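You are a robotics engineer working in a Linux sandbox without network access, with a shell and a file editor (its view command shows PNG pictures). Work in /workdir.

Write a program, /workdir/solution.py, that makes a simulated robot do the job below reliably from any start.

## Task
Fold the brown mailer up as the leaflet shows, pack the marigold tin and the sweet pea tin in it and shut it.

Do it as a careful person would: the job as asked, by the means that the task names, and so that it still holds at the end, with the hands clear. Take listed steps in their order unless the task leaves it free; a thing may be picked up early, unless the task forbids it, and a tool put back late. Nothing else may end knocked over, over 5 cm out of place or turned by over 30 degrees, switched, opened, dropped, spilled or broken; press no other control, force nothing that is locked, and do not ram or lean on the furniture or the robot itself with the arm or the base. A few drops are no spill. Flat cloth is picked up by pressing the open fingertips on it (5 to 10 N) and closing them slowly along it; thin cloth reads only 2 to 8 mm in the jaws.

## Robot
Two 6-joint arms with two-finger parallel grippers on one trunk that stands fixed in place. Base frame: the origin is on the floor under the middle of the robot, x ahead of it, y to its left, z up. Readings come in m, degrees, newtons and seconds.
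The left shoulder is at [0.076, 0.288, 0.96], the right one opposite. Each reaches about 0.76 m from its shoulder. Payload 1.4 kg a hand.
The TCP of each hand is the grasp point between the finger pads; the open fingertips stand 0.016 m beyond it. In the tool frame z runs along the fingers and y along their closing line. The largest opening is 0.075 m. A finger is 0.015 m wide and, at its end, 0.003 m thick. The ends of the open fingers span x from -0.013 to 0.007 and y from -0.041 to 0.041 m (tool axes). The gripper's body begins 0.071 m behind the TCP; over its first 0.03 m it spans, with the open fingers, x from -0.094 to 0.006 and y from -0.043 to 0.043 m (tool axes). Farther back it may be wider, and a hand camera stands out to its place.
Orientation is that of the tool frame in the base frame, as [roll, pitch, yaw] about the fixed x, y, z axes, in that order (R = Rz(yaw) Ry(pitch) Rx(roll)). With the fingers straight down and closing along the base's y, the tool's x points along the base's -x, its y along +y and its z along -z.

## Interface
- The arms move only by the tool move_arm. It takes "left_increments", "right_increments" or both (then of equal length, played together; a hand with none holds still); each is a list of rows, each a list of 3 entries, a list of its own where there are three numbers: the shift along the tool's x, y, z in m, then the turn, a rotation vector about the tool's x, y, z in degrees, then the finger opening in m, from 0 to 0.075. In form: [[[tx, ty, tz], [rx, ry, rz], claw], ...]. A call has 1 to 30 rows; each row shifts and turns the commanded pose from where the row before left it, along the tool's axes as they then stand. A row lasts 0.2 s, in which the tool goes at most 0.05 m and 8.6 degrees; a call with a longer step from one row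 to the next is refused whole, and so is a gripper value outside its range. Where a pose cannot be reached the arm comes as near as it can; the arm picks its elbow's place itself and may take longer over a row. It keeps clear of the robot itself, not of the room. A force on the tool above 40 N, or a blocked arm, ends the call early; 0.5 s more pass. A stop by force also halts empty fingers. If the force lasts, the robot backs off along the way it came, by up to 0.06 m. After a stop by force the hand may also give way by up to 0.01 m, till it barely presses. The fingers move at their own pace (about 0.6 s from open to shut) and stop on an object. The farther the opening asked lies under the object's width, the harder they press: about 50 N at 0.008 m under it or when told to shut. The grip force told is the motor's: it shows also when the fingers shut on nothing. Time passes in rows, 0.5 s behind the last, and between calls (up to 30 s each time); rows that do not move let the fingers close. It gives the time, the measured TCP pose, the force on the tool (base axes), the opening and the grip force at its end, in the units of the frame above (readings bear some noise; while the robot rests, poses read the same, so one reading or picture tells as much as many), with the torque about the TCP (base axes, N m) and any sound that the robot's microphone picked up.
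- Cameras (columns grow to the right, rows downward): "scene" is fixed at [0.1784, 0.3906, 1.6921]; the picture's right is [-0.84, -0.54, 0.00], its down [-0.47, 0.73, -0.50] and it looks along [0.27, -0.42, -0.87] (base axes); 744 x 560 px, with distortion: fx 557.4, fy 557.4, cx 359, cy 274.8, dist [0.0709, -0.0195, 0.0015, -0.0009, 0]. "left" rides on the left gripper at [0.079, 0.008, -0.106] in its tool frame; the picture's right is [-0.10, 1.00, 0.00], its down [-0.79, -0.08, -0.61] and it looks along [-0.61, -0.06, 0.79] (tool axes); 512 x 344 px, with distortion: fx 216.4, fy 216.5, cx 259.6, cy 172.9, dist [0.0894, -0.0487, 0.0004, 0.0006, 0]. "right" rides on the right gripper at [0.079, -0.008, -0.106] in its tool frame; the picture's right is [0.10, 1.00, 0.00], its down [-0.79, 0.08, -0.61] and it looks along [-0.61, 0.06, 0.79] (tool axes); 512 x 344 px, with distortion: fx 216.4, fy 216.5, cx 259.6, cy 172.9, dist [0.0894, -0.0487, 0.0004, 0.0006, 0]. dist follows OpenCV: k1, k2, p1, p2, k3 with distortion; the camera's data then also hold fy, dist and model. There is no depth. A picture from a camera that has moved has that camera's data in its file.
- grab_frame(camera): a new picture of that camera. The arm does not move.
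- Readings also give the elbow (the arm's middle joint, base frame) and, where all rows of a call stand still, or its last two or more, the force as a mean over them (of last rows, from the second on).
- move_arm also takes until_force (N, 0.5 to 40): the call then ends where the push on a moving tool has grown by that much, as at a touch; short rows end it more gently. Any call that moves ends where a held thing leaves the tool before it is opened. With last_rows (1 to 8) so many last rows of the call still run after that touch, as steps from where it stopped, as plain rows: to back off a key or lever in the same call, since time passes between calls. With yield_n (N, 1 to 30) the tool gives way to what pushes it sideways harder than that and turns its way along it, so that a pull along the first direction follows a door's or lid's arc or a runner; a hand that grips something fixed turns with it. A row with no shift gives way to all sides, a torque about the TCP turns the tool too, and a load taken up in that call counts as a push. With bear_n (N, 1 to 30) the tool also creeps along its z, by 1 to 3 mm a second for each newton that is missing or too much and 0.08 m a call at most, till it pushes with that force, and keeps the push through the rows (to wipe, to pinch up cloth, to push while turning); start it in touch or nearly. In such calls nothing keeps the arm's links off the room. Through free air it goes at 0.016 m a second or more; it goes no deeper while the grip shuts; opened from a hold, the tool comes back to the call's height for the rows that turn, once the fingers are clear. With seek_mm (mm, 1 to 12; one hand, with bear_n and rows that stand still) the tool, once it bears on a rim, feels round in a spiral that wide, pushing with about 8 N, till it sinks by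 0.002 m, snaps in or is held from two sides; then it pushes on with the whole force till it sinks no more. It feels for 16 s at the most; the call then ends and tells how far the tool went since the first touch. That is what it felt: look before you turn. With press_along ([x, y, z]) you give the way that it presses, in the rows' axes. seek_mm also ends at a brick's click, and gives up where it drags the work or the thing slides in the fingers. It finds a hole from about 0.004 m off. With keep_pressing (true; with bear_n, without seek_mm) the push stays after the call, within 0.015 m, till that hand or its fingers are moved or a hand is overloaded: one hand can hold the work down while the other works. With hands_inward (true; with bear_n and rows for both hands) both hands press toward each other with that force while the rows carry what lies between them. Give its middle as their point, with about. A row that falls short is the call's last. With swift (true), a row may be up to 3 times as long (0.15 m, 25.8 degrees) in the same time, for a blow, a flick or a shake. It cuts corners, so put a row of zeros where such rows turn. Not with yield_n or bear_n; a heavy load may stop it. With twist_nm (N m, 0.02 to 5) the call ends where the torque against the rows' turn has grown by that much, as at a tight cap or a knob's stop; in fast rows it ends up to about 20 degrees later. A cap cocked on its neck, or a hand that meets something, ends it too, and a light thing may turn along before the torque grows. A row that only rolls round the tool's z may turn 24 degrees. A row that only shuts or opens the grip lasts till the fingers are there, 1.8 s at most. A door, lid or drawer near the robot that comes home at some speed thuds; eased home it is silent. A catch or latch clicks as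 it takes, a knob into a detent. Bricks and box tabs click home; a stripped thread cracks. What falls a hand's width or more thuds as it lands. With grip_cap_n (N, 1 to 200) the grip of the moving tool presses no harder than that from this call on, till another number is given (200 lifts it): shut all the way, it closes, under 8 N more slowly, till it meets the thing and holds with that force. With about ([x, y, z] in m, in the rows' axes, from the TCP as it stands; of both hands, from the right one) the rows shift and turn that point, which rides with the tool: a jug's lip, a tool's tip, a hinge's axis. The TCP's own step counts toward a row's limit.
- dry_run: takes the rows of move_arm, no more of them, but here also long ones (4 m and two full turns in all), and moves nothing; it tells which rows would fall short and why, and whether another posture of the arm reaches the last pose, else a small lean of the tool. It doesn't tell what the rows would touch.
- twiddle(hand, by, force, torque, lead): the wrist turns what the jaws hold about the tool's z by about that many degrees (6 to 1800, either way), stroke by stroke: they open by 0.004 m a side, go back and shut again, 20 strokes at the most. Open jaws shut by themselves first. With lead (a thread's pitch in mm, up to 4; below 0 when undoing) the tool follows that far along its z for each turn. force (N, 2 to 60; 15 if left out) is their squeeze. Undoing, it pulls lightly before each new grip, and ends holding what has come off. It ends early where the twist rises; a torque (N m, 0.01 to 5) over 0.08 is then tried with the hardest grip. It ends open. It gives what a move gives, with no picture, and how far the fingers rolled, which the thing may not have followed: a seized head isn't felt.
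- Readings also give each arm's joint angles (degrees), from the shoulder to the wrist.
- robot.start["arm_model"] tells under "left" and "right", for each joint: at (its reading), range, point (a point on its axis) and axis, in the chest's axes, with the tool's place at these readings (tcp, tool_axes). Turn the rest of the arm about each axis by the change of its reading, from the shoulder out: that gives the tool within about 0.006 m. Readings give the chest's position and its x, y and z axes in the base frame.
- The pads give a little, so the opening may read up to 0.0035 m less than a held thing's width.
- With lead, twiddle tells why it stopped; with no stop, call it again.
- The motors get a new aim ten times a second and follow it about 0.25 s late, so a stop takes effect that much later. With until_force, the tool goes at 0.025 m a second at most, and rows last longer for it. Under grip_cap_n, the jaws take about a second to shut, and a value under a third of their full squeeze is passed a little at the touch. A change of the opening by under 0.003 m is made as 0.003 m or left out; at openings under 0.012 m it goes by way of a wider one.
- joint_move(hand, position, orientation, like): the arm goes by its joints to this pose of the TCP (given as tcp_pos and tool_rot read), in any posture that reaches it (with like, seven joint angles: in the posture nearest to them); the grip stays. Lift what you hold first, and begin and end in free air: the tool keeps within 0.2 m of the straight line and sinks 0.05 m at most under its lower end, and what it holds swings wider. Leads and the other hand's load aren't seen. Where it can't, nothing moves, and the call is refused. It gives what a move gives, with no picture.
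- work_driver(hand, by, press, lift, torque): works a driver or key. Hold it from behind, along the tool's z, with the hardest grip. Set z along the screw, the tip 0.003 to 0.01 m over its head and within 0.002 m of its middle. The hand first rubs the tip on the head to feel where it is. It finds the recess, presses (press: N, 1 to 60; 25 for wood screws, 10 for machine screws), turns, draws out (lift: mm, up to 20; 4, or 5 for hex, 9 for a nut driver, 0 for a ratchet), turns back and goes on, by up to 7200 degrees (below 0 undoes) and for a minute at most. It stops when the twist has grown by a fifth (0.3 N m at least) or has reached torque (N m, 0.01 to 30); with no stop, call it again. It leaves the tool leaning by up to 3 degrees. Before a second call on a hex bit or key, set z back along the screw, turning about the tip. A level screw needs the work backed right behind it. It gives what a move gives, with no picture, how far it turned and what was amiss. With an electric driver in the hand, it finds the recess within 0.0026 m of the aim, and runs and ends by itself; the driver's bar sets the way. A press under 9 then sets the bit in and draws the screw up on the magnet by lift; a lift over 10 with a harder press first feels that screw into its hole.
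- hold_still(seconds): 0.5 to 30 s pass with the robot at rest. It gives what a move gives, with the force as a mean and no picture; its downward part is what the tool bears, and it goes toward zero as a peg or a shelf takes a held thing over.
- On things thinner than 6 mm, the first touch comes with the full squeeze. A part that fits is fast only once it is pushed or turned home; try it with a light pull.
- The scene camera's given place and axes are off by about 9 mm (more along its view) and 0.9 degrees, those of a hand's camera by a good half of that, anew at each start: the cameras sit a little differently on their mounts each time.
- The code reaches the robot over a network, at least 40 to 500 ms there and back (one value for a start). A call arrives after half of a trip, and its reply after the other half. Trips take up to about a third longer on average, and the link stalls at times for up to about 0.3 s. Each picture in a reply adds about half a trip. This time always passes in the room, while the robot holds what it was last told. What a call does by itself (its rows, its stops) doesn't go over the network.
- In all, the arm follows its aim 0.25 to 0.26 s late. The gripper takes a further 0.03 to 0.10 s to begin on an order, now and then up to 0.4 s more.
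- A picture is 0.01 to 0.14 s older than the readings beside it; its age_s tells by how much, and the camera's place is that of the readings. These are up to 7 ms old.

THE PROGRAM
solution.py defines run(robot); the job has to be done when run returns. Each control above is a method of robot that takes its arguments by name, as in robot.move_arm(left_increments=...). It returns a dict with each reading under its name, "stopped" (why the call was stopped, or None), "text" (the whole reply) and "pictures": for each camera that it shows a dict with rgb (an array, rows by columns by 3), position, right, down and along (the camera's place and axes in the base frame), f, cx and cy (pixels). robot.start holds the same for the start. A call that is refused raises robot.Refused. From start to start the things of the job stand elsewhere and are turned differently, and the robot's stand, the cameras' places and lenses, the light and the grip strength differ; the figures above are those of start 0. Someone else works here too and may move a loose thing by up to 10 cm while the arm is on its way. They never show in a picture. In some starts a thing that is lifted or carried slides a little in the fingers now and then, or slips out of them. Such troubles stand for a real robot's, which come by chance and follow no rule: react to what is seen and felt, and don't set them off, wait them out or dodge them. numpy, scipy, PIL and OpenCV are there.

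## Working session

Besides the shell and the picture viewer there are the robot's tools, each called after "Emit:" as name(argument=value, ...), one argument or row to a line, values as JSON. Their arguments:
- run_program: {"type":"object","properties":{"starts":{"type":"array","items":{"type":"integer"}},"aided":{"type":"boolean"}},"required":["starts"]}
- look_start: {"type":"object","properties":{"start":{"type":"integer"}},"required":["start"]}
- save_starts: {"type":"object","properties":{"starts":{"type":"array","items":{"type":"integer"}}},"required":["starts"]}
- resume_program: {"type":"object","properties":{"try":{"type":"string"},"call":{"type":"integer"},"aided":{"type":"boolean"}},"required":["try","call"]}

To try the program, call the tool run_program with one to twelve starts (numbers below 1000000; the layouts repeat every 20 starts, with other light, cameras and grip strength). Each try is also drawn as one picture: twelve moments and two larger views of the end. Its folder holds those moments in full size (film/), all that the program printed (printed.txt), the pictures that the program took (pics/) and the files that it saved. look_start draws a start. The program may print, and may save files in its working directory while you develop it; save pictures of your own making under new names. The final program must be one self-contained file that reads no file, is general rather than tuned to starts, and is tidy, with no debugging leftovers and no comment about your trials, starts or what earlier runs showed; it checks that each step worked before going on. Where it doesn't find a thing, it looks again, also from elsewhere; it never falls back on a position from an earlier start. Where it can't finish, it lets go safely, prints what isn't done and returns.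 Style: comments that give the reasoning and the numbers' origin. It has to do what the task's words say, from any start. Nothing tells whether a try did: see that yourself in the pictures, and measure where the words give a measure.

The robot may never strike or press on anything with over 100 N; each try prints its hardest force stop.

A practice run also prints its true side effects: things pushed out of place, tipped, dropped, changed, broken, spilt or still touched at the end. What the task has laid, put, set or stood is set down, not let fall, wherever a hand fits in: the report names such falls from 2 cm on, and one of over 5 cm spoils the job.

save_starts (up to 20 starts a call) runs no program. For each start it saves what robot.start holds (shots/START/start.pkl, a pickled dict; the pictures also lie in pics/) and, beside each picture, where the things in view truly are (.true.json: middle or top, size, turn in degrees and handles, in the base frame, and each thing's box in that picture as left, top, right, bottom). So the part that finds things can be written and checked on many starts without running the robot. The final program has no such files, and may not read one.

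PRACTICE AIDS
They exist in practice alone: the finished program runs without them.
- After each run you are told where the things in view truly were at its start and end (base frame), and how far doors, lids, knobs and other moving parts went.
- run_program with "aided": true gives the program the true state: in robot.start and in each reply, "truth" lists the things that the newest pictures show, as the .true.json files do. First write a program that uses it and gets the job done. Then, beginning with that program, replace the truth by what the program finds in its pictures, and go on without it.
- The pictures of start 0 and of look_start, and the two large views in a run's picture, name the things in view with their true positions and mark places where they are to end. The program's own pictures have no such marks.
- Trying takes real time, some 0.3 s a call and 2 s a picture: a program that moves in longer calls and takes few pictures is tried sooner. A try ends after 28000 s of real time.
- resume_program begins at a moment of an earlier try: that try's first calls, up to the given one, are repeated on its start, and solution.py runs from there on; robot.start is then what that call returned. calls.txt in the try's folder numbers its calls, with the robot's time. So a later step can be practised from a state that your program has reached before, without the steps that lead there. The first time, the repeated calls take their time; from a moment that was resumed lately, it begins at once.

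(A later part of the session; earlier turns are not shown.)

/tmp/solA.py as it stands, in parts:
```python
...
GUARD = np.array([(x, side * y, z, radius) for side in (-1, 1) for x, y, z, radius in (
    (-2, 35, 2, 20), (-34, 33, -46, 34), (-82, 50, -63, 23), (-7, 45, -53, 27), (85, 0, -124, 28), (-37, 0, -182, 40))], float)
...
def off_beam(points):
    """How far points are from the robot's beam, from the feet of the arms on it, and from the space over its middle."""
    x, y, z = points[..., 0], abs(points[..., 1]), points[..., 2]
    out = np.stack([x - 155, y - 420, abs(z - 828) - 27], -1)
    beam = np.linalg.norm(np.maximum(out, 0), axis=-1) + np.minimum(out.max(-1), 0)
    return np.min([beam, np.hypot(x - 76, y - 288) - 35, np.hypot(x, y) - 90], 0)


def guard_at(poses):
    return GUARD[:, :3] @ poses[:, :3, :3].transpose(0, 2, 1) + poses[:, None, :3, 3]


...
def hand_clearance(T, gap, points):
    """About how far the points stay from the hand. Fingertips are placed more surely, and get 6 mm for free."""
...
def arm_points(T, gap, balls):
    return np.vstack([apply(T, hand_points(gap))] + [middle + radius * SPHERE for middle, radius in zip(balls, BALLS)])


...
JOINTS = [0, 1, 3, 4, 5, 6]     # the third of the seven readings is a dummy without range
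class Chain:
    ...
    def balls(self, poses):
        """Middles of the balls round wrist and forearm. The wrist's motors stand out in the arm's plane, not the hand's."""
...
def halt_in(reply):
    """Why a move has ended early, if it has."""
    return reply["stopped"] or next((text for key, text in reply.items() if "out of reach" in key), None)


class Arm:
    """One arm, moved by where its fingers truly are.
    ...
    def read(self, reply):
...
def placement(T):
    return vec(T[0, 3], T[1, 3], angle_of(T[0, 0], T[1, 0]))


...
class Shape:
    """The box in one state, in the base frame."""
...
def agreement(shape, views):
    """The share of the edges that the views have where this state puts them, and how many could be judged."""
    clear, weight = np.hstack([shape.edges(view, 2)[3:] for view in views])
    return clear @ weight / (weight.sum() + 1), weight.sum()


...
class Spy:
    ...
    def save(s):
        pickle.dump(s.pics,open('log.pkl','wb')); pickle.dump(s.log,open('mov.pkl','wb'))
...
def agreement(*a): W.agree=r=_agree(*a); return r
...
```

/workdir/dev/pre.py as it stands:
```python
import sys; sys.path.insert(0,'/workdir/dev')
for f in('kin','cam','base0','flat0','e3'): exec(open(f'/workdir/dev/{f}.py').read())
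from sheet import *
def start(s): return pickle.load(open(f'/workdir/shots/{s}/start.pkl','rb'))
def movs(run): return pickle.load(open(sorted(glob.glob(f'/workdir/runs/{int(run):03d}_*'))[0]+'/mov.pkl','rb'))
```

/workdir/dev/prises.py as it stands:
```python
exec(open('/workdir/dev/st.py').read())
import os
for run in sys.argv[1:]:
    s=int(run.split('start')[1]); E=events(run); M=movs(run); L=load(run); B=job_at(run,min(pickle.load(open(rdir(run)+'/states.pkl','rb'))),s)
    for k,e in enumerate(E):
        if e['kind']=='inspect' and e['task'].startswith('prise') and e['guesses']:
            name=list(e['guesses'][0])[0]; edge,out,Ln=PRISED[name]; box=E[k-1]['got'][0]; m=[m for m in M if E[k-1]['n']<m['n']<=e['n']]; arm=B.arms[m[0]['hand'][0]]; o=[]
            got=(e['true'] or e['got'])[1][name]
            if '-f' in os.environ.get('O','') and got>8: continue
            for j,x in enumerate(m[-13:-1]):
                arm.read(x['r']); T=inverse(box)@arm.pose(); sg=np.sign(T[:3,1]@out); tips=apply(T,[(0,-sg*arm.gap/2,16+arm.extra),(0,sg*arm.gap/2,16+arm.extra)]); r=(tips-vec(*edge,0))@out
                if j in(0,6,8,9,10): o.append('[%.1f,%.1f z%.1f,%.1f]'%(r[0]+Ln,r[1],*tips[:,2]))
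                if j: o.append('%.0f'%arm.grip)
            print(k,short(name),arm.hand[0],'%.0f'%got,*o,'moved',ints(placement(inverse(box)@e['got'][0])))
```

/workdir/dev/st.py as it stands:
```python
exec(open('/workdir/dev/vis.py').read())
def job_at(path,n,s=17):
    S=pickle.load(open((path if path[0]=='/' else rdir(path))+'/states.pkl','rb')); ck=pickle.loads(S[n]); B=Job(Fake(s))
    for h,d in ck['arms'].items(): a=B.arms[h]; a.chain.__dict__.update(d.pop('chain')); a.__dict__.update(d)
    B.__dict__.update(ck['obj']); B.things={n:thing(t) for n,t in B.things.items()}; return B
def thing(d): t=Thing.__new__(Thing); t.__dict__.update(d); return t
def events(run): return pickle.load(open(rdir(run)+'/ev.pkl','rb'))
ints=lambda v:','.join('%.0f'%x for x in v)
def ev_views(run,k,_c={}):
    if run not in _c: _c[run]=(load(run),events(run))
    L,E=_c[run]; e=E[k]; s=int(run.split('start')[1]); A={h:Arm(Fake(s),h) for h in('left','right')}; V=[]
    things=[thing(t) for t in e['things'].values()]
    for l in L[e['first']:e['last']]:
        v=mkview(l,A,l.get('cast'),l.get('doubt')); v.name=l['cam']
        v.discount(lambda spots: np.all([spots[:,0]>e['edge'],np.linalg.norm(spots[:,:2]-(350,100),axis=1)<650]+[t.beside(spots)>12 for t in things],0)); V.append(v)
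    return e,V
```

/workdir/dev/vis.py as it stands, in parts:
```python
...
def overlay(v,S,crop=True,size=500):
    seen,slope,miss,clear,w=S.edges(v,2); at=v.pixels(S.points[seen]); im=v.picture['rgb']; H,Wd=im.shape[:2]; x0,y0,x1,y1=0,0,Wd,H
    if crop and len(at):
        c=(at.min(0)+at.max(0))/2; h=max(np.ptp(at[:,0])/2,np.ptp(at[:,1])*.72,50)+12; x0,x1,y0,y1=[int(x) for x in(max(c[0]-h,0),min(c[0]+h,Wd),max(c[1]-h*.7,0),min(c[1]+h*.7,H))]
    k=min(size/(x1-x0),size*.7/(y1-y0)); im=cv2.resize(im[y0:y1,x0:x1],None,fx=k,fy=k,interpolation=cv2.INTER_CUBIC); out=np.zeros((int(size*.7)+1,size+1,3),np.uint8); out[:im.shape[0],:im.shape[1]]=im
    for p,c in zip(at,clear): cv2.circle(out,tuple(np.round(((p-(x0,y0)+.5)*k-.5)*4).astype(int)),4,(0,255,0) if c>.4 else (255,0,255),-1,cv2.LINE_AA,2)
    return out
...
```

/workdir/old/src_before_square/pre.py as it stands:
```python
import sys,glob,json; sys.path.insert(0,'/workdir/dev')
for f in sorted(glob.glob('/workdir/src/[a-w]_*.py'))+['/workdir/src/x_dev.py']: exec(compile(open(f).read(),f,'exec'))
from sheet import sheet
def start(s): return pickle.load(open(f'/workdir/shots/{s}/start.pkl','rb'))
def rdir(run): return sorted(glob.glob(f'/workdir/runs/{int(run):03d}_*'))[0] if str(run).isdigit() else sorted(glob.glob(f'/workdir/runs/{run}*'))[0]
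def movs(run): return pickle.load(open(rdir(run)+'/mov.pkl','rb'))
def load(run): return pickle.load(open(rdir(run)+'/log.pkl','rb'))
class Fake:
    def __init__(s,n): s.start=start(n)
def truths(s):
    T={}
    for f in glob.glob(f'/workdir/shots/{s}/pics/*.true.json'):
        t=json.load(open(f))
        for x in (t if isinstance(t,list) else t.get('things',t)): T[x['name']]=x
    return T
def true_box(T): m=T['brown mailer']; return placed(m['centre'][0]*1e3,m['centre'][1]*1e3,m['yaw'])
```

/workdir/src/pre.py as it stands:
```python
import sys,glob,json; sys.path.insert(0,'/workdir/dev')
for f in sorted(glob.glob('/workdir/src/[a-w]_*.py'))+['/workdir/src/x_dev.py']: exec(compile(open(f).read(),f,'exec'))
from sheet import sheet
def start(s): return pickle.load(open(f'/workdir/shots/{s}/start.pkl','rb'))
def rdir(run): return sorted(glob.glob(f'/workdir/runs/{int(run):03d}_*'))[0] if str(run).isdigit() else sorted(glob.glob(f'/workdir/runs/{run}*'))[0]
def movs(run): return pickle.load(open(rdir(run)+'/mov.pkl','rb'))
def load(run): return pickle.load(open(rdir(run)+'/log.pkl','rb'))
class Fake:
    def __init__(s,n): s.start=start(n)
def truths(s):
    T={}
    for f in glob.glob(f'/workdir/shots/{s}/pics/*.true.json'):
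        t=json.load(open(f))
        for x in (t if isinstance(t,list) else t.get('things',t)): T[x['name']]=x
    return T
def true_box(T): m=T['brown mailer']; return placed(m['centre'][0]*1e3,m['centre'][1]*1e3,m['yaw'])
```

```bash
cd /workdir; cat dev/vis.py | head -60; cat dev/evalins.py | head -40; ls dev
```

```text
exec(open('/workdir/src/pre.py').read()); import time
TN={'front':'front wall','back':'back wall','lid':'lid','tuck':'tuck flap'}
for s_ in('left','right'): TN.update({s_+' outer':s_+' outer wall',s_+' top':s_+' wall top',s_+' inner':s_+' inner wall',s_+' wing':s_+' lid wing',s_+' front ear':s_+' front ear',s_+' back ear':s_+' back ear'})
short=lambda n:''.join(w[0] for w in n.split())
def mkview(l,A,cast=None,doubt=None):
    p=l['pic']
    for h,a in A.items(): a.q=l['arms'][h]['q']; a.gap=l['arms'][h]['gap']; a.offset=a.chain.solve(l['arms'][h]['T'],a.q)[0]-a.q
    cam=l.get('camera'); cam=cam if cam is not None else camera_pose(p) if l['cam']=='scene' else l['arms'][l['cam']]['T']@l['arms'][l['cam']]['mount']
    return View(p,cam,doubt or((8,.8) if l['cam']=='scene' else (1,.25)),[BEAM_POINTS]+[x for h,a in A.items() for x in a.parts(h!=l['cam'])],cast)
def tstate(l):
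    S=Spy.__new__(Spy); S.truth=l['truth']; S.now={n:l['truth'][n] for n in l['fresh']}
    return S.box(),{n:l['truth'][t]['now'] for n,t in TN.items() if t in l['truth']}
def tint(v):
    im=v.picture['rgb'].astype(float)*.6; im[...,0]+=100*np.maximum(v.evidence,0); im[...,2]+=100*(1-v.known); return im.astype(np.uint8)
def overlay(v,S,crop=True,size=500):
    seen,slope,miss,clear,w=S.edges(v,2); at=v.pixels(S.points[seen]); im=v.picture['rgb']; H,Wd=im.shape[:2]; x0,y0,x1,y1=0,0,Wd,H
    if crop and len(at):
        c=(at.min(0)+at.max(0))/2; h=max(np.ptp(at[:,0])/2,np.ptp(at[:,1])*.72,50)+12; x0,x1,y0,y1=[int(x) for x in(max(c[0]-h,0),min(c[0]+h,Wd),max(c[1]-h*.7,0),min(c[1]+h*.7,H))]
    k=min(size/(x1-x0),size*.7/(y1-y0)); im=cv2.resize(im[y0:y1,x0:x1],None,fx=k,fy=k,interpolation=cv2.INTER_CUBIC); out=np.zeros((int(size*.7)+1,size+1,3),np.uint8); out[:im.shape[0],:im.shape[1]]=im
    for p,c in zip(at,clear): cv2.circle(out,tuple(np.round(((p-(x0,y0)+.5)*k-.5)*4).astype(int)),4,(0,255,0) if c>.4 else (255,0,255),-1,cv2.LINE_AA,2)
    return out
def diffs(S,box,A,lim=3): return ' '.join('%s%+.0f'%(short(n),S.angles.get(n,0)-A[n]) for n in A if abs(S.angles.get(n,0)-A[n])>lim)
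exec(open('/workdir/dev/st.py').read())
def one(run,k):
    e,V=ev_views(run,k); V=V[:3]; B=Job.__new__(Job); B.box,B.angles,B.guesses,B.trail,B.locked=e['box'],dict(e['angles']),list(e['guesses']),list(e['trail']),e['locked']; B.locked={n:a for n,a in B.locked.items() if len(B.locked)>10 or n not in("front","back")}
    it=iter(V); B.look_round=lambda *a:next(it); B.look=lambda c:next(it); B.park=lambda a:None; B.arms=defaultdict(int)
    t=time.time()
    try: B.inspect()
    except StopIteration: return run[9:],k,short(e['task']),'LOW',99,0
    box,A=e['true']; fresh=load_fresh(run,e); d=placement(inverse(box)@B.box); err={n:B.angles[n]-A[n] for n in B.angles if n in A and TN[n] in fresh and n not in B.locked}
    for s in SIDES:
        if s+' top' in err and s+' inner' in err: err[s+' inner']+=err.pop(s+' top')
    worst=max([abs(x) for x in err.values()]+[abs(d*[1,1,3]).max()])
    return run[9:],k,short(e['task']),' '.join('%s%.0f%+.0f'%(short(n),A[n],x) for n,x in err.items() if abs(x)>4)+(' d'+ints(d) if abs(d*[1,1,3]).max()>6 else ''),worst,time.time()-t
def load_fresh(run,e): return {n for l in ev_views.__defaults__[0][run][0][e['first']:e['last']] for n in l['fresh']}
if __name__=='__main__':
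    R=[one(run,k) for run in sys.argv[2:] for k,e in enumerate(events(run)) if e['kind']=='inspect' and (e['guesses'] or e['trail']) and e['true']]
    print(len(R),'worst>4,8,15:',[sum(r[4]>x for r in R) for x in(4,8,15)],'cpu %.1f'%np.mean([r[5] for r in R])); print('; '.join(' '.join(map(str,r[:4])) for r in R if r[4]>float(sys.argv[1])))
base0.py
cam.py
drags.py
e1.py
e2.py
e3.py
e3r.py
e4r.py
e5r.py
e6r.py
evalins.py
flat0.py
kin.py
mockbot.py
mockck.py
mv.py
pre.py
prises.py
sheet.py
slides.py
st.py
sub.py
vis.py
```

```bash
cd /workdir; cat > /tmp/a.py <<'E'
exec(open('/workdir/dev/st.py').read())
rows=[]
for run,k in(('088_start41',24),('088_start45',22),('088_start42',60)):
    e,V=ev_views(run,k); box,A=e['true']; S=Shape(box,{n:a for n,a in A.items() if n in e['angles']})
    print(run,len(V),[v.name for v in V],'before',ints(placement(e['box'])),'got',ints(placement(e['got'][0])),'true',ints(placement(box)),'trail',[ints(placement(t)) for t in e['trail'][-1:]], [ints(placement(t['place'])) for t in e['things'].values()])
    print('  true-state agreement',['%.2f/%.0f'%agreement(S,[v]) for v in V])
    rows.append(np.hstack([overlay(v,S,False,400) for v in V[:3]]))
    if len(V)>6: rows.append(np.hstack([overlay(v,S,False,400) for v in V[6:9]]))
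Image.fromarray(np.vstack(rows)).save('/tmp/a.png')
E
cd /workdir; python3 /tmp/a.py
```

```text
Traceback (most recent call last):
  File "/tmp/a.py", line 4, in <module>
    e,V=ev_views(run,k); box,A=e['true']; S=Shape(box,{n:a for n,a in A.items() if n in e['angles']})
        ~~~~~~~~^^^^^^^
  File "<string>", line 11, in ev_views
  File "<string>", line 9, in __init__
  File "<string>", line 4, in start
FileNotFoundError: [Errno 2] No such file or directory: '/workdir/shots/41/start.pkl'
```

View /tmp/a.png

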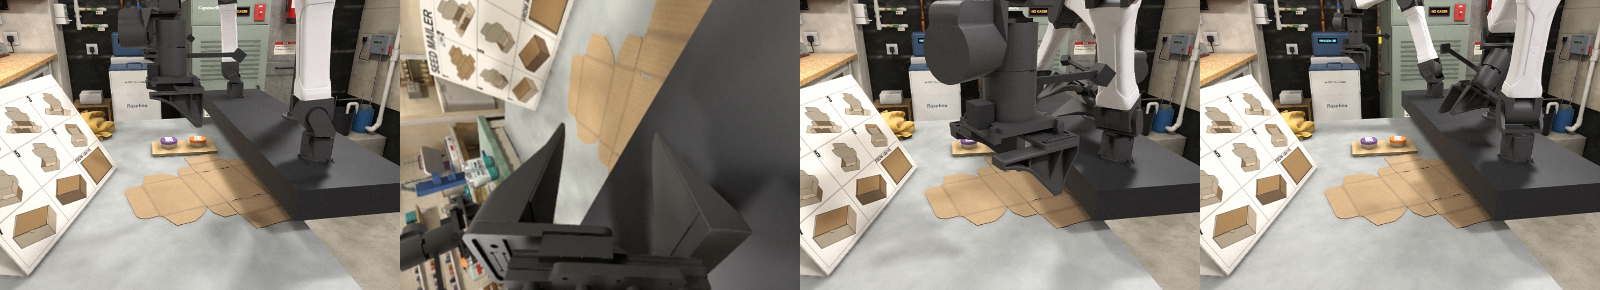

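```bash
cd /workdir; cat src/pre.py | cut -c1-220; sed -i "s/s=int(run.split('start')\[1\]);/s=int(run.split('start')[1])%20;/" dev/st.py; grep -n "split('start')" dev/*.py | cut -c1-160; python3 /tmp/a.py
```

```text
import sys,glob,json; sys.path.insert(0,'/workdir/dev')
for f in sorted(glob.glob('/workdir/src/[a-w]_*.py'))+['/workdir/src/x_dev.py']: exec(compile(open(f).read(),f,'exec'))
from sheet import sheet
def start(s): return pickle.load(open(f'/workdir/shots/{s}/start.pkl','rb'))
def rdir(run): return sorted(glob.glob(f'/workdir/runs/{int(run):03d}_*'))[0] if str(run).isdigit() else sorted(glob.glob(f'/workdir/runs/{run}*'))[0]
def movs(run): return pickle.load(open(rdir(run)+'/mov.pkl','rb'))
def load(run): return pickle.load(open(rdir(run)+'/log.pkl','rb'))
class Fake:
    def __init__(s,n): s.start=start(n)
def truths(s):
    T={}
    for f in glob.glob(f'/workdir/shots/{s}/pics/*.true.json'):
        t=json.load(open(f))
        for x in (t if isinstance(t,list) else t.get('things',t)): T[x['name']]=x
    return T
def true_box(T): m=T['brown mailer']; return placed(m['centre'][0]*1e3,m['centre'][1]*1e3,m['yaw'])
dev/drags.py:3:    s=int(run.split('start')[1])%20; E=events(run); M=movs(run); S=pickle.load(open(rdir(run)+'/states.pkl','rb')); B=job_at(run,min(S),s)
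dev/mv.py:4:    s=int(run.split('start')[1]); M=movs(run); E=events(run)
dev/prises.py:4:    s=int(run.split('start')[1]); E=events(run); M=movs(run); L=load(run); B=job_at(run,min(pickle.load(open(rdir(run)+'/states.pkl','rb'))),s)
dev/slides.py:4:    s=int(run.split('start')[1]); M=movs(run); E=events(run); S=sorted(pickle.load(open(rdir(run)+'/states.pkl','rb'))); B=job_at(run,S[0],s%20)
dev/st.py:11:    L,E=_c[run]; e=E[k]; s=int(run.split('start')[1])%20; A={h:Arm(Fake(s),h) for h in('left','right')}; V=[]
088_start41 1 ['left'] before 309,239,-25 got 309,239,-25 true 247,253,-56 trail ['273,275,-74'] ['739,182,-18', '241,-79,0', '336,-83,0', '287,-81,92']
  true-state agreement ['0.13/137']
088_start45 9 ['left', 'right', 'scene', 'left', 'right', 'scene', 'left', 'left', 'scene'] before 426,156,-45 got 426,156,-45 true 508,228,-61 trail [] ['874,35,18', '466,-184,0', '411,-109,0', '438,-148,-142']
  true-state agreement ['0.68/340', '0.78/229', '0.64/222', '0.75/226', '0.84/342', '0.63/225', '0.56/332', '0.79/300', '0.63/227']
088_start42 9 ['left', 'right', 'scene', 'left', 'left', 'scene', 'right', 'right', 'scene'] before 302,209,-120 got 229,229,-146 true 235,236,-146 trail [] ['796,212,-14', '406,-44,0', '313,-51,0', '359,-49,-85']
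  true-state agreement ['0.09/166', '0.39/159', '0.79/103', '0.26/233', '0.40/243', '0.77/105', '0.47/163', '0.57/169', '0.78/103']Traceback (most recent call last):
  File "/tmp/a.py", line 9, in <module>
    Image.fromarray(np.vstack(rows)).save('/tmp/a.png')
    ^^^^^
NameError: name 'Image' is not defined
```

View /tmp/a.png

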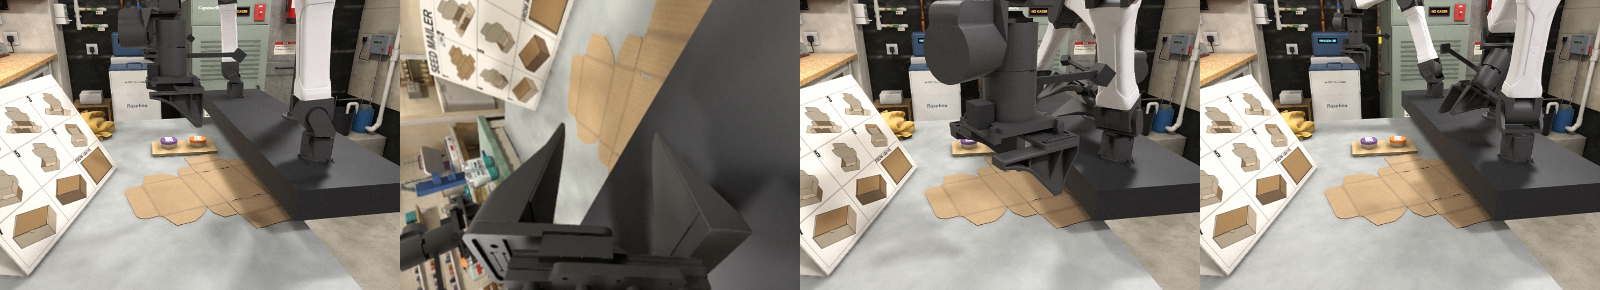

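```bash
cd /workdir; sed -i "s/s=int(run.split('start')\[1\]);/s=int(run.split('start')[1])%20;/" dev/mv.py dev/prises.py; echo "def save(im,p='/tmp/a.png'): cv2.imwrite(p,np.ascontiguousarray(im[...,::-1]))" >> dev/st.py; sed -i "s/^Image.fromarray.*/save(np.vstack([np.pad(r,((0,0),(0,1203-r.shape[1]),(0,0))) for r in rows]))/" /tmp/a.py; python3 /tmp/a.py >/dev/null
```

```text
(no output)
```

View /tmp/a.png

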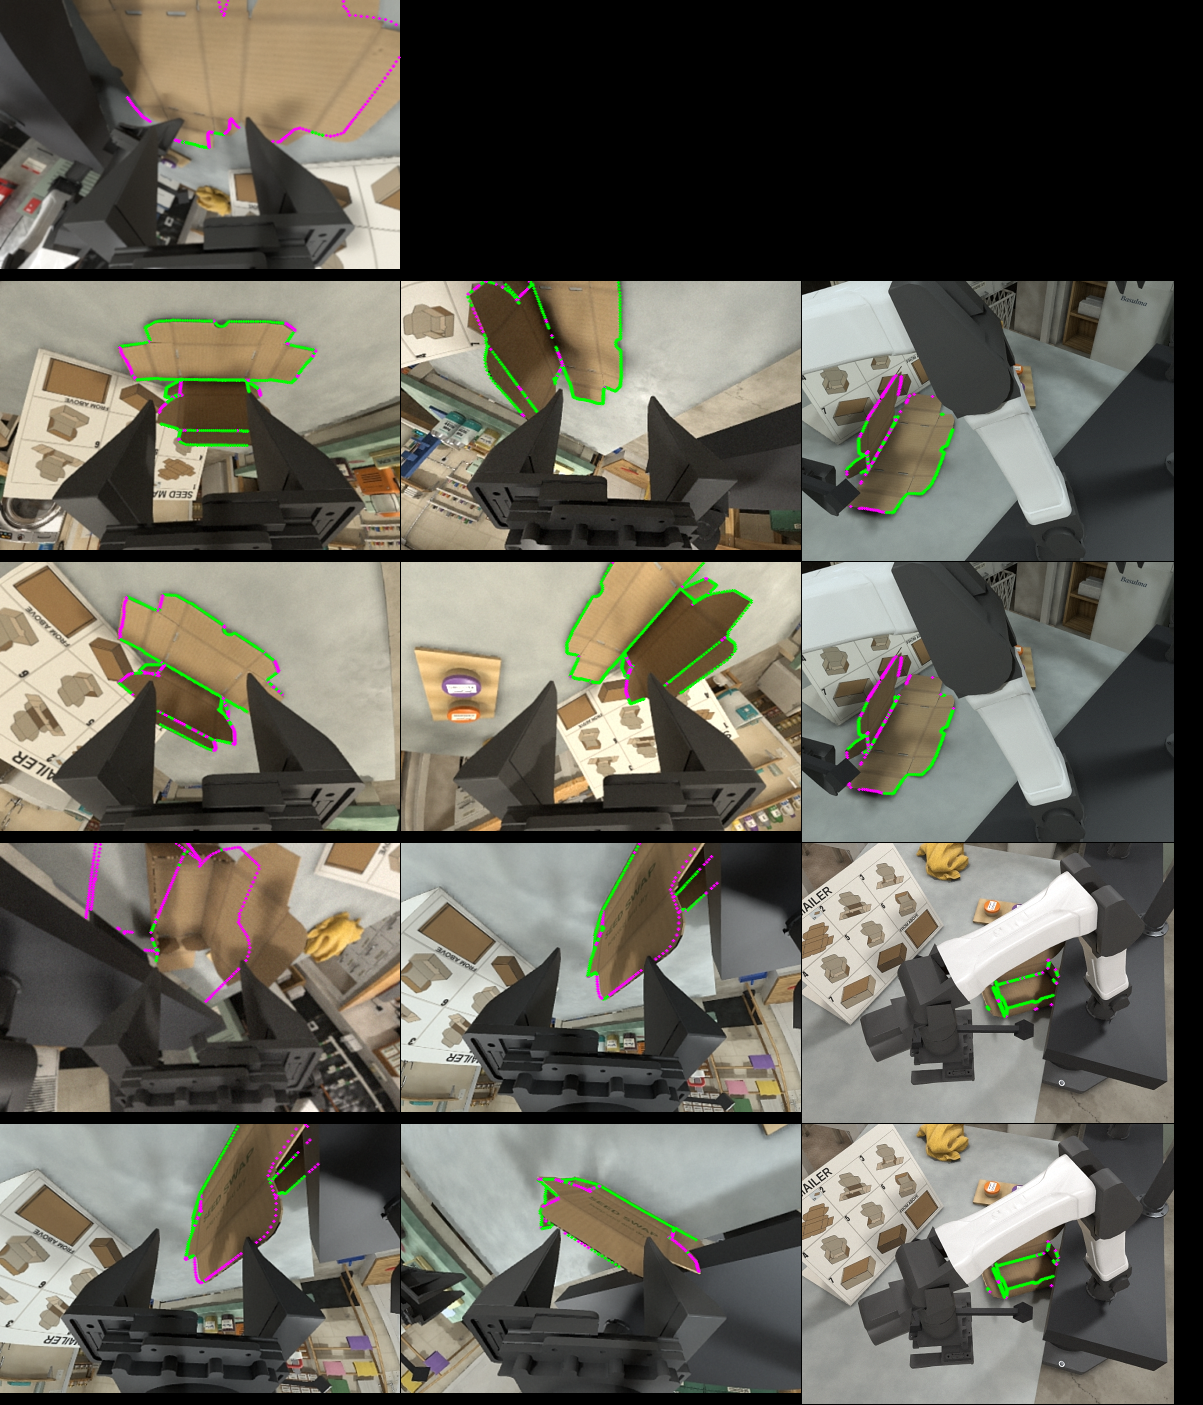

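```bash
cd /workdir; cat > /tmp/b.py <<'E'
exec(open('/workdir/dev/st.py').read())
run='088_start41'
for m in movs(run):
    if m['n']>=275 or 150<=m['n']<=156:
        r=m['r']; print(m['n'],m['name'][:5],m['hand'],*[ints(1000*np.array(r[h+'_tcp_pos']))+' q'+ints(np.array(r[h+'_joint angles'])[JOINTS])+' F'+ints(r[h+'_wrist_force']) for h in('left','right')],(halt_in(r) or '')[:70])
for l in load(run)[-3:]: print(l['n'],l['cam'],'brown mailer' in l['fresh'],l['truth']['brown mailer']['centre'])
E
python3 /tmp/b.py; cat runs/088_start41/out.txt
```

```text
151 move_ ['right'] 308,527,953 q-40,23,83,74,89,-22 F-2,-1,-1 244,118,769 q56,40,110,10,75,106 F-0,-1,2 
152 move_ ['right'] 308,527,953 q-40,23,83,74,89,-22 F-1,-2,-1 242,111,758 q56,41,111,10,76,106 F-1,-2,8 row 15 (row 15: the arm would meet the robot's body; short by 0.003 m 
153 move_ ['right'] 308,527,953 q-40,23,83,74,89,-22 F-2,-1,-1 242,111,758 q56,41,111,10,76,106 F-1,-2,10 
154 move_ ['right'] 308,527,953 q-40,23,83,74,89,-22 F-2,-2,-1 232,65,802 q53,30,115,24,77,103 F2,3,-2 
155 move_ ['right'] 308,527,953 q-40,23,83,74,89,-22 F-2,-2,-1 257,147,813 q62,34,107,10,92,93 F-2,-4,2 
156 joint [] 308,527,953 q-40,23,83,74,89,-22 F-2,-2,-1 263,161,843 q61,32,107,8,90,93 F2,4,-2 
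275 move_ ['left'] 390,353,756 q-2,33,117,29,89,-74 F-6,4,10 309,144,750 q62,48,94,17,80,-103 F7,-0,14 
276 move_ ['left'] 401,338,817 q-2,24,113,39,84,-75 F0,-1,-3 309,144,750 q62,48,94,17,80,-103 F8,-1,13 
277 move_ ['right'] 401,338,817 q-2,24,113,39,84,-75 F0,-1,-3 309,144,750 q62,48,94,17,80,-103 F7,0,13 
278 move_ ['right'] 402,338,817 q-2,24,113,39,84,-75 F-0,-1,-2 303,144,751 q63,48,94,18,80,-103 F5,-0,12 row 2 (row 2: the arm would meet the robot's body; short by 0.006 m an
279 move_ ['right'] 402,338,817 q-2,24,113,39,84,-75 F0,-1,-2 303,144,751 q63,48,94,18,80,-103 F5,0,12 row 1 (row 1: the arm would meet the robot's body; short by 0.007 m an
280 move_ ['right'] 402,338,817 q-2,24,113,39,84,-75 F0,-1,-2 303,144,751 q63,48,94,18,80,-103 F4,0,11 row 1 (row 1: the arm would meet the robot's body; short by 0.008 m an
281 move_ ['right'] 402,338,817 q-2,24,113,39,84,-75 F1,-1,-1 303,144,751 q63,48,94,18,80,-103 F5,-0,12 row 1 (row 1: the arm would meet the robot's body; short by 0.007 m an
282 move_ ['left'] 344,348,853 q-17,27,103,68,62,-84 F-5,-4,-0 303,144,751 q63,48,94,18,80,-103 F5,1,12 
283 joint [] 330,356,866 q-17,25,103,71,67,-81 F1,1,-2 303,144,751 q63,48,94,18,80,-103 F5,1,13 
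285 move_ ['left'] 307,525,952 q-40,23,83,74,89,-21 F0,-1,-2 303,144,751 q63,48,94,18,80,-103 F6,0,12 
286 move_ ['right'] 307,525,952 q-40,23,83,74,89,-21 F0,1,-2 296,165,766 q64,47,93,16,77,-104 F2,2,14 row 1 (row 1: the arm would meet the robot's body; short by 0.021 m an
287 move_ ['right'] 307,525,952 q-40,23,83,74,89,-21 F0,0,-2 296,165,766 q64,47,93,16,77,-104 F2,1,15 row 1 (row 1: the arm would meet the robot's body; short by 0.035 m an
288 move_ ['right'] 307,525,952 q-40,23,83,74,89,-21 F1,-1,-2 295,164,766 q64,47,94,16,77,-104 F4,3,15 row 1 (row 1: the arm would meet the robot's body; short by 0.003 m an
289 move_ ['right'] 307,525,952 q-40,23,83,74,89,-21 F2,-0,-2 295,165,766 q64,47,94,16,77,-104 F4,2,14 
290 move_ ['right'] 307,525,952 q-40,23,83,74,89,-21 F0,-0,-1 295,165,766 q64,47,94,16,77,-104 F2,2,14 row 1 (row 1: the arm would meet the robot's body; short by 0.007 m an
291 move_ ['right'] 307,526,952 q-40,23,83,74,89,-21 F0,-0,-2 295,165,766 q64,47,94,16,77,-104 F3,2,15 row 1 (row 1: the arm would meet the robot's body; short by 0.007 m an
292 move_ ['right'] 307,526,952 q-40,23,83,74,89,-21 F0,-1,-1 295,165,766 q64,47,94,16,77,-104 F2,3,14 row 1 (row 1: the arm would meet the robot's body; short by 0.008 m an
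293 move_ ['right'] 307,526,953 q-40,23,83,74,89,-21 F-1,0,-1 296,163,768 q63,47,92,19,76,-104 F2,4,12 row 3 (row 3: the arm would meet the robot's body; short by 0.005 m an
294 move_ ['right'] 307,526,953 q-40,23,83,74,89,-21 F1,1,-0 384,-458,995 q-15,31,65,87,106,-30 F6,-1,2 row 22 (row 22: joint 4 at its end (1 is at the shoulder); short by 0.
266 right True [0.31, 0.235, 0.741]
271 left True [0.31, 0.235, 0.741]
284 left True [0.268, 0.262, 0.741]
Could not prise the right inner flap: the right arm stopped: row 15 (row 15: the arm would meet the robot's body; short by 0.003 m and 1.0 degrees).
Could not raise the back wall: the arms stopped: row 13 (row 13: the arm would meet the robot's body; short by 0.008 m and 1.0 degrees).
```

View /workdir/runs/088_start41/film.png

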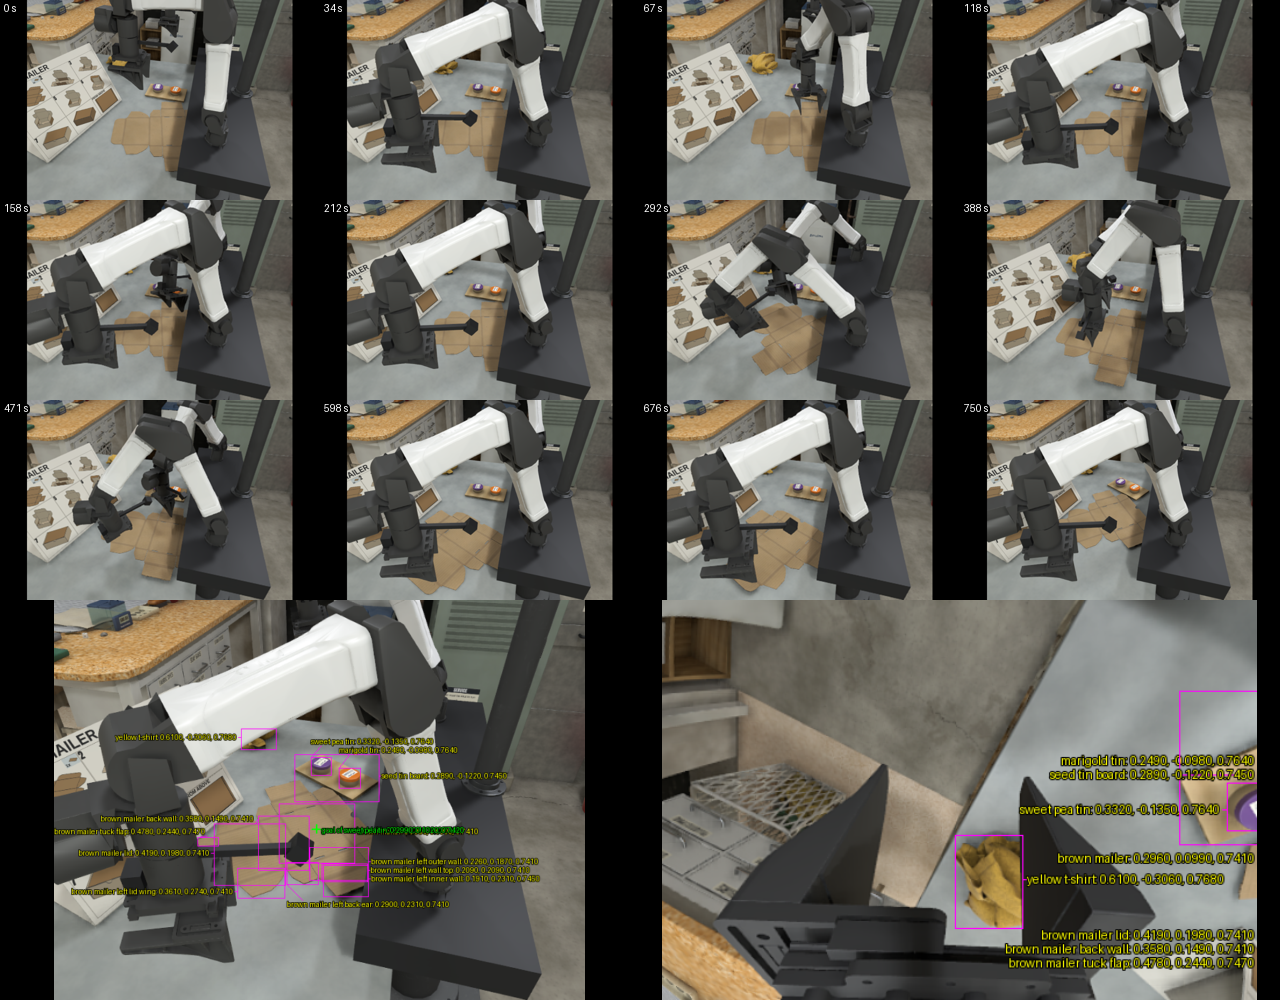

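```bash
cd /workdir; cat > /tmp/b.py <<'E'
exec(open('/workdir/dev/st.py').read())
import glob
for d in sorted(glob.glob('/workdir/runs/08[678]_*')):
    run=d.split('/')[-1]
    try: M=movs(run)
    except Exception: continue
    A={h:Arm(Fake(int(run.split('start')[1])%20),h) for h in('left','right')}; last=-9
    for m in M:
        r=m['r']
        for k,t in r.items():
            if 'out of reach' in k and m['n']>last+12:
                last=m['n']; h=k.split('_')[0].split()[0]; a=A[h]; a.read(r); T=a.told; b=guard_at(T[None])[0]; o=off_beam(b)-GUARD[:,3]; j=o.argmin()
                print(run,m['n'],h,t[:75],'q',ints(a.q),'F',ints(a.force),'beam %.0f'%o[j],ints(GUARD[j]),'at',ints(b[j]),'chest',ints(1000*np.array(r.get('chest position',[0,0,0]))))
print(A['right'].chain.limits.T)
m=[m for m in movs('088_start41') if 272<=m['n']<=275]
for x in m:
    print(x['n'],x['hand'],{k:v for k,v in x['r'].items() if 'reach' in k}, ints(x['cmd']['right'][:3,3]), ints(1000*np.array(x['r']['right_tcp_pos'])))
E
python3 /tmp/b.py
```

```text
087_start21 13 left row 11 (row 11: the arm would meet the robot's body; short by 0.006 m and 4 q 101,-4,134,70,120,-75 F 1,-2,1 beam -33 -37,0,-182,40 at 19,95,1058 chest 0,0,960
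087_start21 34 left row 10 (row 10: the arm would meet the robot's body; short by 0.011 m and 5 q 98,-4,121,80,119,-76 F 1,-2,0 beam -53 -37,0,-182,40 at 25,73,1113 chest 0,0,960
087_start21 56 left row 20 (row 20: the arm would meet the robot's body; short by 0.004 m and 6 q -26,1,135,65,61,-0 F 1,1,-0 beam 5 85,0,-124,28 at 138,316,1033 chest 0,0,960
087_start32 45 right row 19 (row 19: the arm would meet the robot's body; short by 0.007 m and 4 q 101,-13,139,51,141,-18 F 2,-3,-1 beam -19 -82,50,-63,23 at 59,-74,937 chest -0,0,960
088_start41 152 right row 15 (row 15: the arm would meet the robot's body; short by 0.003 m and 1 q 56,41,111,10,76,106 F -1,-2,8 beam 28 85,0,-124,28 at 190,121,899 chest -0,-0,960
088_start41 274 right row 13 (row 13: the arm would meet the robot's body; short by 0.008 m and 1 q 62,48,94,17,81,-103 F 8,1,12 beam 39 -82,50,-63,23 at 217,92,795 chest -0,-0,960
088_start41 287 right row 1 (row 1: the arm would meet the robot's body; short by 0.035 m and 4.0 q 64,47,93,16,77,-104 F 2,1,15 beam 30 -82,50,-63,23 at 208,105,809 chest -0,-0,960
088_start59 40 right row 1 (row 1: the arm would meet the robot's body; short by 0.005 m and 1.0 q 81,70,51,41,152,-104 F 2,-11,2 beam 13 -37,0,-182,40 at 136,225,918 chest 0,-0,960
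[[-144.  -84.    6.  -84.    6. -114.]
 [ 169.  114.  171.   84.  174.  114.]]
272 ['left'] {} 360,98,661 408,165,750
273 ['left'] {} 360,98,661 408,166,750
274 ['left', 'right'] {'right hand out of reach, approached as far as the arm can': "row 13 (row 13: the arm would meet the robot's body; short by 0.008 m and 1.0 degrees)"} 226,79,686 309,144,750
275 ['left'] {} 309,144,750 309,144,750
```

```bash
cd /workdir; for s in 53 56; do echo "== $s"; cat runs/088_start$s/story.txt | cut -c1-260 | awk 'NR>2' | grep -v -E "^[0-9]+ f[lr][bf]ei"; done; for s in 44 46 47; do grep -E "prif|plif|pff|ptf|flw|frw|!" runs/088_start$s/story.txt | cut -c1-150; done
```

```text
== 53
79 plif ;l 0 ;1 0.84 li=13 |
105 prif ;to 350,150,15 ;l 24 ;4 0.94 | slid96 ;r 12 ;6 0.91 ri=8 |
148 prif ;r 12 ;8 0.90 ri=14 |
171 pff ;l 0 ;10 0.89 f=13 |
195 ptf ;l 12 ;aim 11 0.86/105 8 ;12 0.93 t=13 |
221 rbw ;to 350,150,15 ;l 24 ;15 0.92 | slid57 ;to 350,150,15 ;l 0 ;18 0.89 | slid19 ;l 0 ;21 0.70 b=87 l=-8 lbe=-35 rbe=-35 |
293 rfw ;r 0 ;24 0.81 f=91 lfe=-38 rfe=-38 |
507 sbw ;to 500,30,-75 ;l 0 ;50 0.84 f=88 | ;r 40 ;52 0.87 b=88 lbe=89 |
538 sfw ;r 24 ;54 0.83 f=92 |
553 rlf ;to 325,60,-120 ;l 0 ;56 0.84 b=85 | ;to 325,60,-120 ;l 0 ;58 0.74 | ;l 18 ;61 0.82 lo=46 lt=14 li=17 | lw+7 rw-6 rbe+7
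614 sbw ;l 48 ;63 0.80 b=88 lo=35 |
632 rlfi ;l 24 ;[click, click] ;66 0.74 lo=90 lt=89 li=92 | li-32
661 rrf ;to 350,240,-90 ;l 0 ;68 0.82 | slid15 ;r 24 ;71 0.83 ro=46 rt=11 ri=19 |
706 rrfi ;r 30 ;! the right arm stopped: stopped in row 5 (left hand): the force on the tool passed its limit at 40 N (the readi ['roll_flap', 'play', 'move'] ;74 0.79 ro=51 rt=55 ri=47 | t-10 slid31
730 rrfi ;to 375,120,-90 ;l 0 ;76 0.80 | ;r 18 ;[click, click] ;79 0.78 ro=90 rt=88 ri=92 |
773 flw ;to 300,90,-105 ;r 20 ;81 0.71 | ;l 50 ;84 0.74 l=-1 lw=97 |
815 frw ;to 350,90,-75 ;r 0~5 ;86 0.72 | ;r 55~5 ;89 0.71 rw=97 |
860 bt ;l 40 ;92 0.73 l=-25 t=51 |
886 pmt ;r 27 ;tin 352,-214 ;tin 351,-215 ;tin -45,6 ;95 0.73 |
918 pspt ;r 27 ;tin 417,-155 ;tin 417,-155 ;tin 38,1 ;98 0.73 |
953 ll ;l 30 ;100 0.75 b=91 l=30 |
966 sl ;r 40 ;103 0.83 l=91 t=88 | lw-5
DONE
== 56
78 plif ;l 12 ;1 0.97 li=5 |
99 plif ;l 12 ;3 0.97 li=12 |
123 prif ;l 0 ;5 0.97 ri=9 |
145 pff ;l 0 ;7 0.97 f=9 |
166 pff ;l 0 ;9 0.97 f=18 |
189 ptf ;l 18 ;11 0.97 t=6 |
215 ptf ;l 18 ;13 0.97 |
240 ptf ;to 400,150,15 ;l 0 ;16 0.96 | slid90 ;l 0 ;18 0.97 t=20 |
281 rbw ;to 375,150,15 ;l 0~5 ;21 0.97 | slid38 ;to 375,150,15 ;l 0~5 ;24 0.96 | slid16 ;l 10~5 ;27 0.85 b=87 l=-11 lbe=-36 rbe=-36 | slid16
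355 rfw ;r 10 ;30 0.85 f=88 lfe=-35 rfe=-35 |
573 sbw ;to 350,60,-120 ;l 0 ;56 0.85 f=89 | ;l 40 ;58 0.89 b=88 |
605 rlf ;to 350,60,-120 ;l 0 ;60 0.85 | ;l 24 ;63 0.87 lo=46 lt=13 li=16 |
648 rlfi ;l 24 ;[click, click] ;66 0.83 lo=90 lt=89 li=92 |
680 rrf ;to 350,210,-60 ;l 0 ;68 0.84 | ;to 350,210,-60 ;l 0 ;70 0.87 | ;r 18 ;73 0.90 |
736 rrf ;r 18 ;76 0.87 ro=46 rt=17 ri=13 rfe=86 |
761 rrfi ;to 425,30,-90 ;l 0 ;78 0.75 | ;r 24 ;[click, click] ;81 0.74 ro=90 rt=89 ri=92 rfe=90 |
803 flw ;to 350,60,-90 ;l 0 ;83 0.83 | ;l 65 ;86 0.72 b=91 l=0 t=16 lw=26 | slid21
845 flw ;to 325,0,-105 ;l 0 ;88 0.76 | ;l 50 ;! there is no free way for the right hand ['begin', 'begin', 'come'] ;89 0.77 |
868 flw ;to 375,0,90 ;r 0 ;91 0.79 | ;to 375,0,90 ;l 0 ;93 0.75 | ;to 375,0,90 ;l 0 ;95 0.75 | ;r 65 ;98 0.78 lw=97 |
944 frw ;l 65~5 ;101 0.81 rw=97 |
970 bt ;r 40 ;104 0.83 l=-25 t=49 |
995 pmt ;r 0 ;tin 476,-158 ;tin -28,-3 ;107 0.79 |
1030 pspt ;r 27 ;tin 385,-168 ;tin 49,3 ;110 0.78 |
1064 ll ;l 40 ;112 0.82 l=27 |
1077 sl ;l 40 ;115 0.82 l=91 t=88 |
DONE
80 plif ;l 0 ;1 0.95 li=13 |
103 prif ;l 12 ;3 0.92 ri=14 |
128 pff ;l 6 ;5 0.90 f=12 |
151 ptf ;to 400,180,15 ;l 0 ;8 0.94 | slid14 ;l 0 ;10 0.93 t=14 |
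698 flw ;to 450,60,105 ;l 0 ;72 0.83 | ;to 450,60,105 ;l 10 ;74 0.74 | ;r 50 ;77 0.84 l=-1 lw=99 |
756 frw ;to 325,90,75 ;l 10~5 ;79 0.79 | ;to 325,90,75 ;l 0~5 ;81 0.81 | ;l 50~5 ;84 0.81 rw=98 |
75 plif ;l 0 ;1 0.96 li=8 |
99 prif ;l 0 ;3 0.97 ri=7 |
122 prif ;l 0 ;5 0.96 ri=13 |
143 pff ;to 425,210,165 ;l 0 ;8 0.91 | slid38 ;l 6 ;10 0.90 f=5 |
187 pff ;l 6 ;12 0.90 f=18 |
211 ptf ;to 425,210,165 ;l 0 ;15 0.90 | slid14 ;to 425,210,165 ;l 0 ;18 0.91 | ;to 425,210,165 ;l 0 ;21 0.92 | slid15 ;l 24 ;23 0.90 | slid15
301 ptf ;l 18 ;25 0.89 t=15 |
813 flw ;to 400,60,90 ;l 0 ;86 0.76 | ;to 400,60,90 ;l 20 ;88 0.75 | ;to 400,60,90 ;l 0 ;90 0.79 | ;r 75 ;93 0.86 l=-2 lw=98 |
886 frw ;to 400,30,75 ;l 0~5 ;95 0.79 | ;l 50~5 ;98 0.79 rw=99 |
78 plif ;l 0 ;1 0.96 li=8 |
102 plif ;l 0 ;3 0.96 li=14 |
125 prif ;l 0 ;5 0.96 ri=13 |
150 pff ;to 375,150,15 ;l 0 ;8 0.91 | slid17 ;l 0 ;10 0.91 f=13 |
196 ptf ;l 0 ;12 0.95 t=12 | li-5
699 flw ;to 325,120,-90 ;l 0 ;72 0.78 | ;to 325,120,-90 ;l 0 ;74 0.74 | ;l 55 ;77 0.75 l=-1 lw=97 |
757 frw ;to 350,60,-75 ;l 0~5 ;79 0.73 | ;r 55~5 ;82 0.67 rw=98 |
```

```bash
cd /workdir; cat > /tmp/b.py <<'E'
exec(open('/workdir/dev/st.py').read())
for run in('088_start40','088_start53'):
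    M=movs(run); k=[i for i,m in enumerate(M) if m['r']['stopped'] and '40 N' in m['r']['stopped']][0]
    A={h:Arm(Fake(int(run.split('start')[1])%20),h) for h in('left','right')}
    print(M[k]['r']['stopped'])
    for m in M[k-11:k+1]:
        r=m['r']
        for a in A.values(): a.read(r)
        P={h:arm_points(a.told,a.gap,a.chain.balls(a.told)) for h,a in A.items()}
        d=min(hand_clearance(A['left'].told,A['left'].gap,P['right']),hand_clearance(A['right'].told,A['right'].gap,P['left']))
        print(m['n'],m['hand'],*[ints(1000*np.array(r[h+'_tcp_pos']))+' F'+ints(r[h+'_wrist_force']) for h in('left','right')],'apart %.0f'%d)
    print([ints(a.q) for a in A.values()])
E
python3 /tmp/b.py
```

```text
stopped in row 1 (right hand): the force on the tool passed its limit at 40 N (the readings are from after the stop); the commanded pose is now the measured one
578 ['left'] 430,282,807 F1,1,1 351,92,756 F-0,0,10 apart 37
579 ['left'] 382,197,801 F1,2,3 351,92,756 F0,1,11 apart 22
580 ['left'] 375,189,768 F0,1,2 351,92,756 F0,1,10 apart 17
581 ['left'] 379,203,775 F-0,-0,-0 353,97,761 F-0,0,0 apart 32
582 ['right'] 379,202,775 F-0,-1,-2 349,92,757 F0,1,9 apart 33
583 ['left'] 379,200,776 F-0,1,-8 349,92,757 F-1,-0,11 apart 32
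584 ['left'] 379,200,776 F1,1,-0 349,92,757 F-1,0,12 apart 32
585 [] 378,200,776 F0,-0,-0 349,92,757 F-1,0,12 apart 32
586 ['left'] 376,201,772 F-2,1,7 348,91,756 F0,1,10 apart 33
587 ['left'] 374,202,767 F-0,1,10 348,91,756 F-1,0,10 apart 33
588 ['left'] 377,201,768 F3,-0,-1 348,91,756 F-1,-1,12 apart 33
589 ['left'] 377,201,769 F0,0,0 350,95,760 F-0,-0,1 apart 31
['16,23,131,5,86,-7', '52,42,112,-17,82,-10']
stopped in row 5 (left hand): the force on the tool passed its limit at 40 N (the readings are from after the stop); the commanded pose is now the measured one
700 ['right'] 384,229,847 F-1,1,-2 328,38,876 F0,1,2 apart 37
702 ['right'] 385,228,847 F1,1,-2 291,-534,954 F-1,2,-1 apart 37
703 ['left'] 306,121,888 F0,-0,-2 292,-534,954 F-2,1,-1 apart 37
705 ['left'] 323,533,959 F-2,-3,-2 292,-534,954 F-1,0,-2 apart 37
707 ['left'] 354,241,832 F-2,-0,1 292,-534,954 F-0,2,-1 apart 37
709 ['left'] 360,241,771 F1,1,3 292,-534,954 F-1,1,0 apart 37
710 ['left'] 357,242,762 F2,0,11 292,-534,954 F-1,2,1 apart 37
711 ['right'] 357,242,762 F2,-0,11 365,24,848 F2,2,-1 apart 37
713 ['right'] 357,242,762 F0,-2,11 373,44,812 F-2,-2,4 apart 37
714 ['right'] 357,242,762 F2,-0,10 373,141,806 F0,0,2 apart 34
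715 ['right'] 357,242,762 F1,0,11 372,151,765 F-2,-3,2 apart 20
716 ['right'] 362,239,768 F-1,0,2 375,146,768 F-2,-6,0 apart 22
['-2,20,145,-13,65,2', '58,65,54,46,115,61']
```

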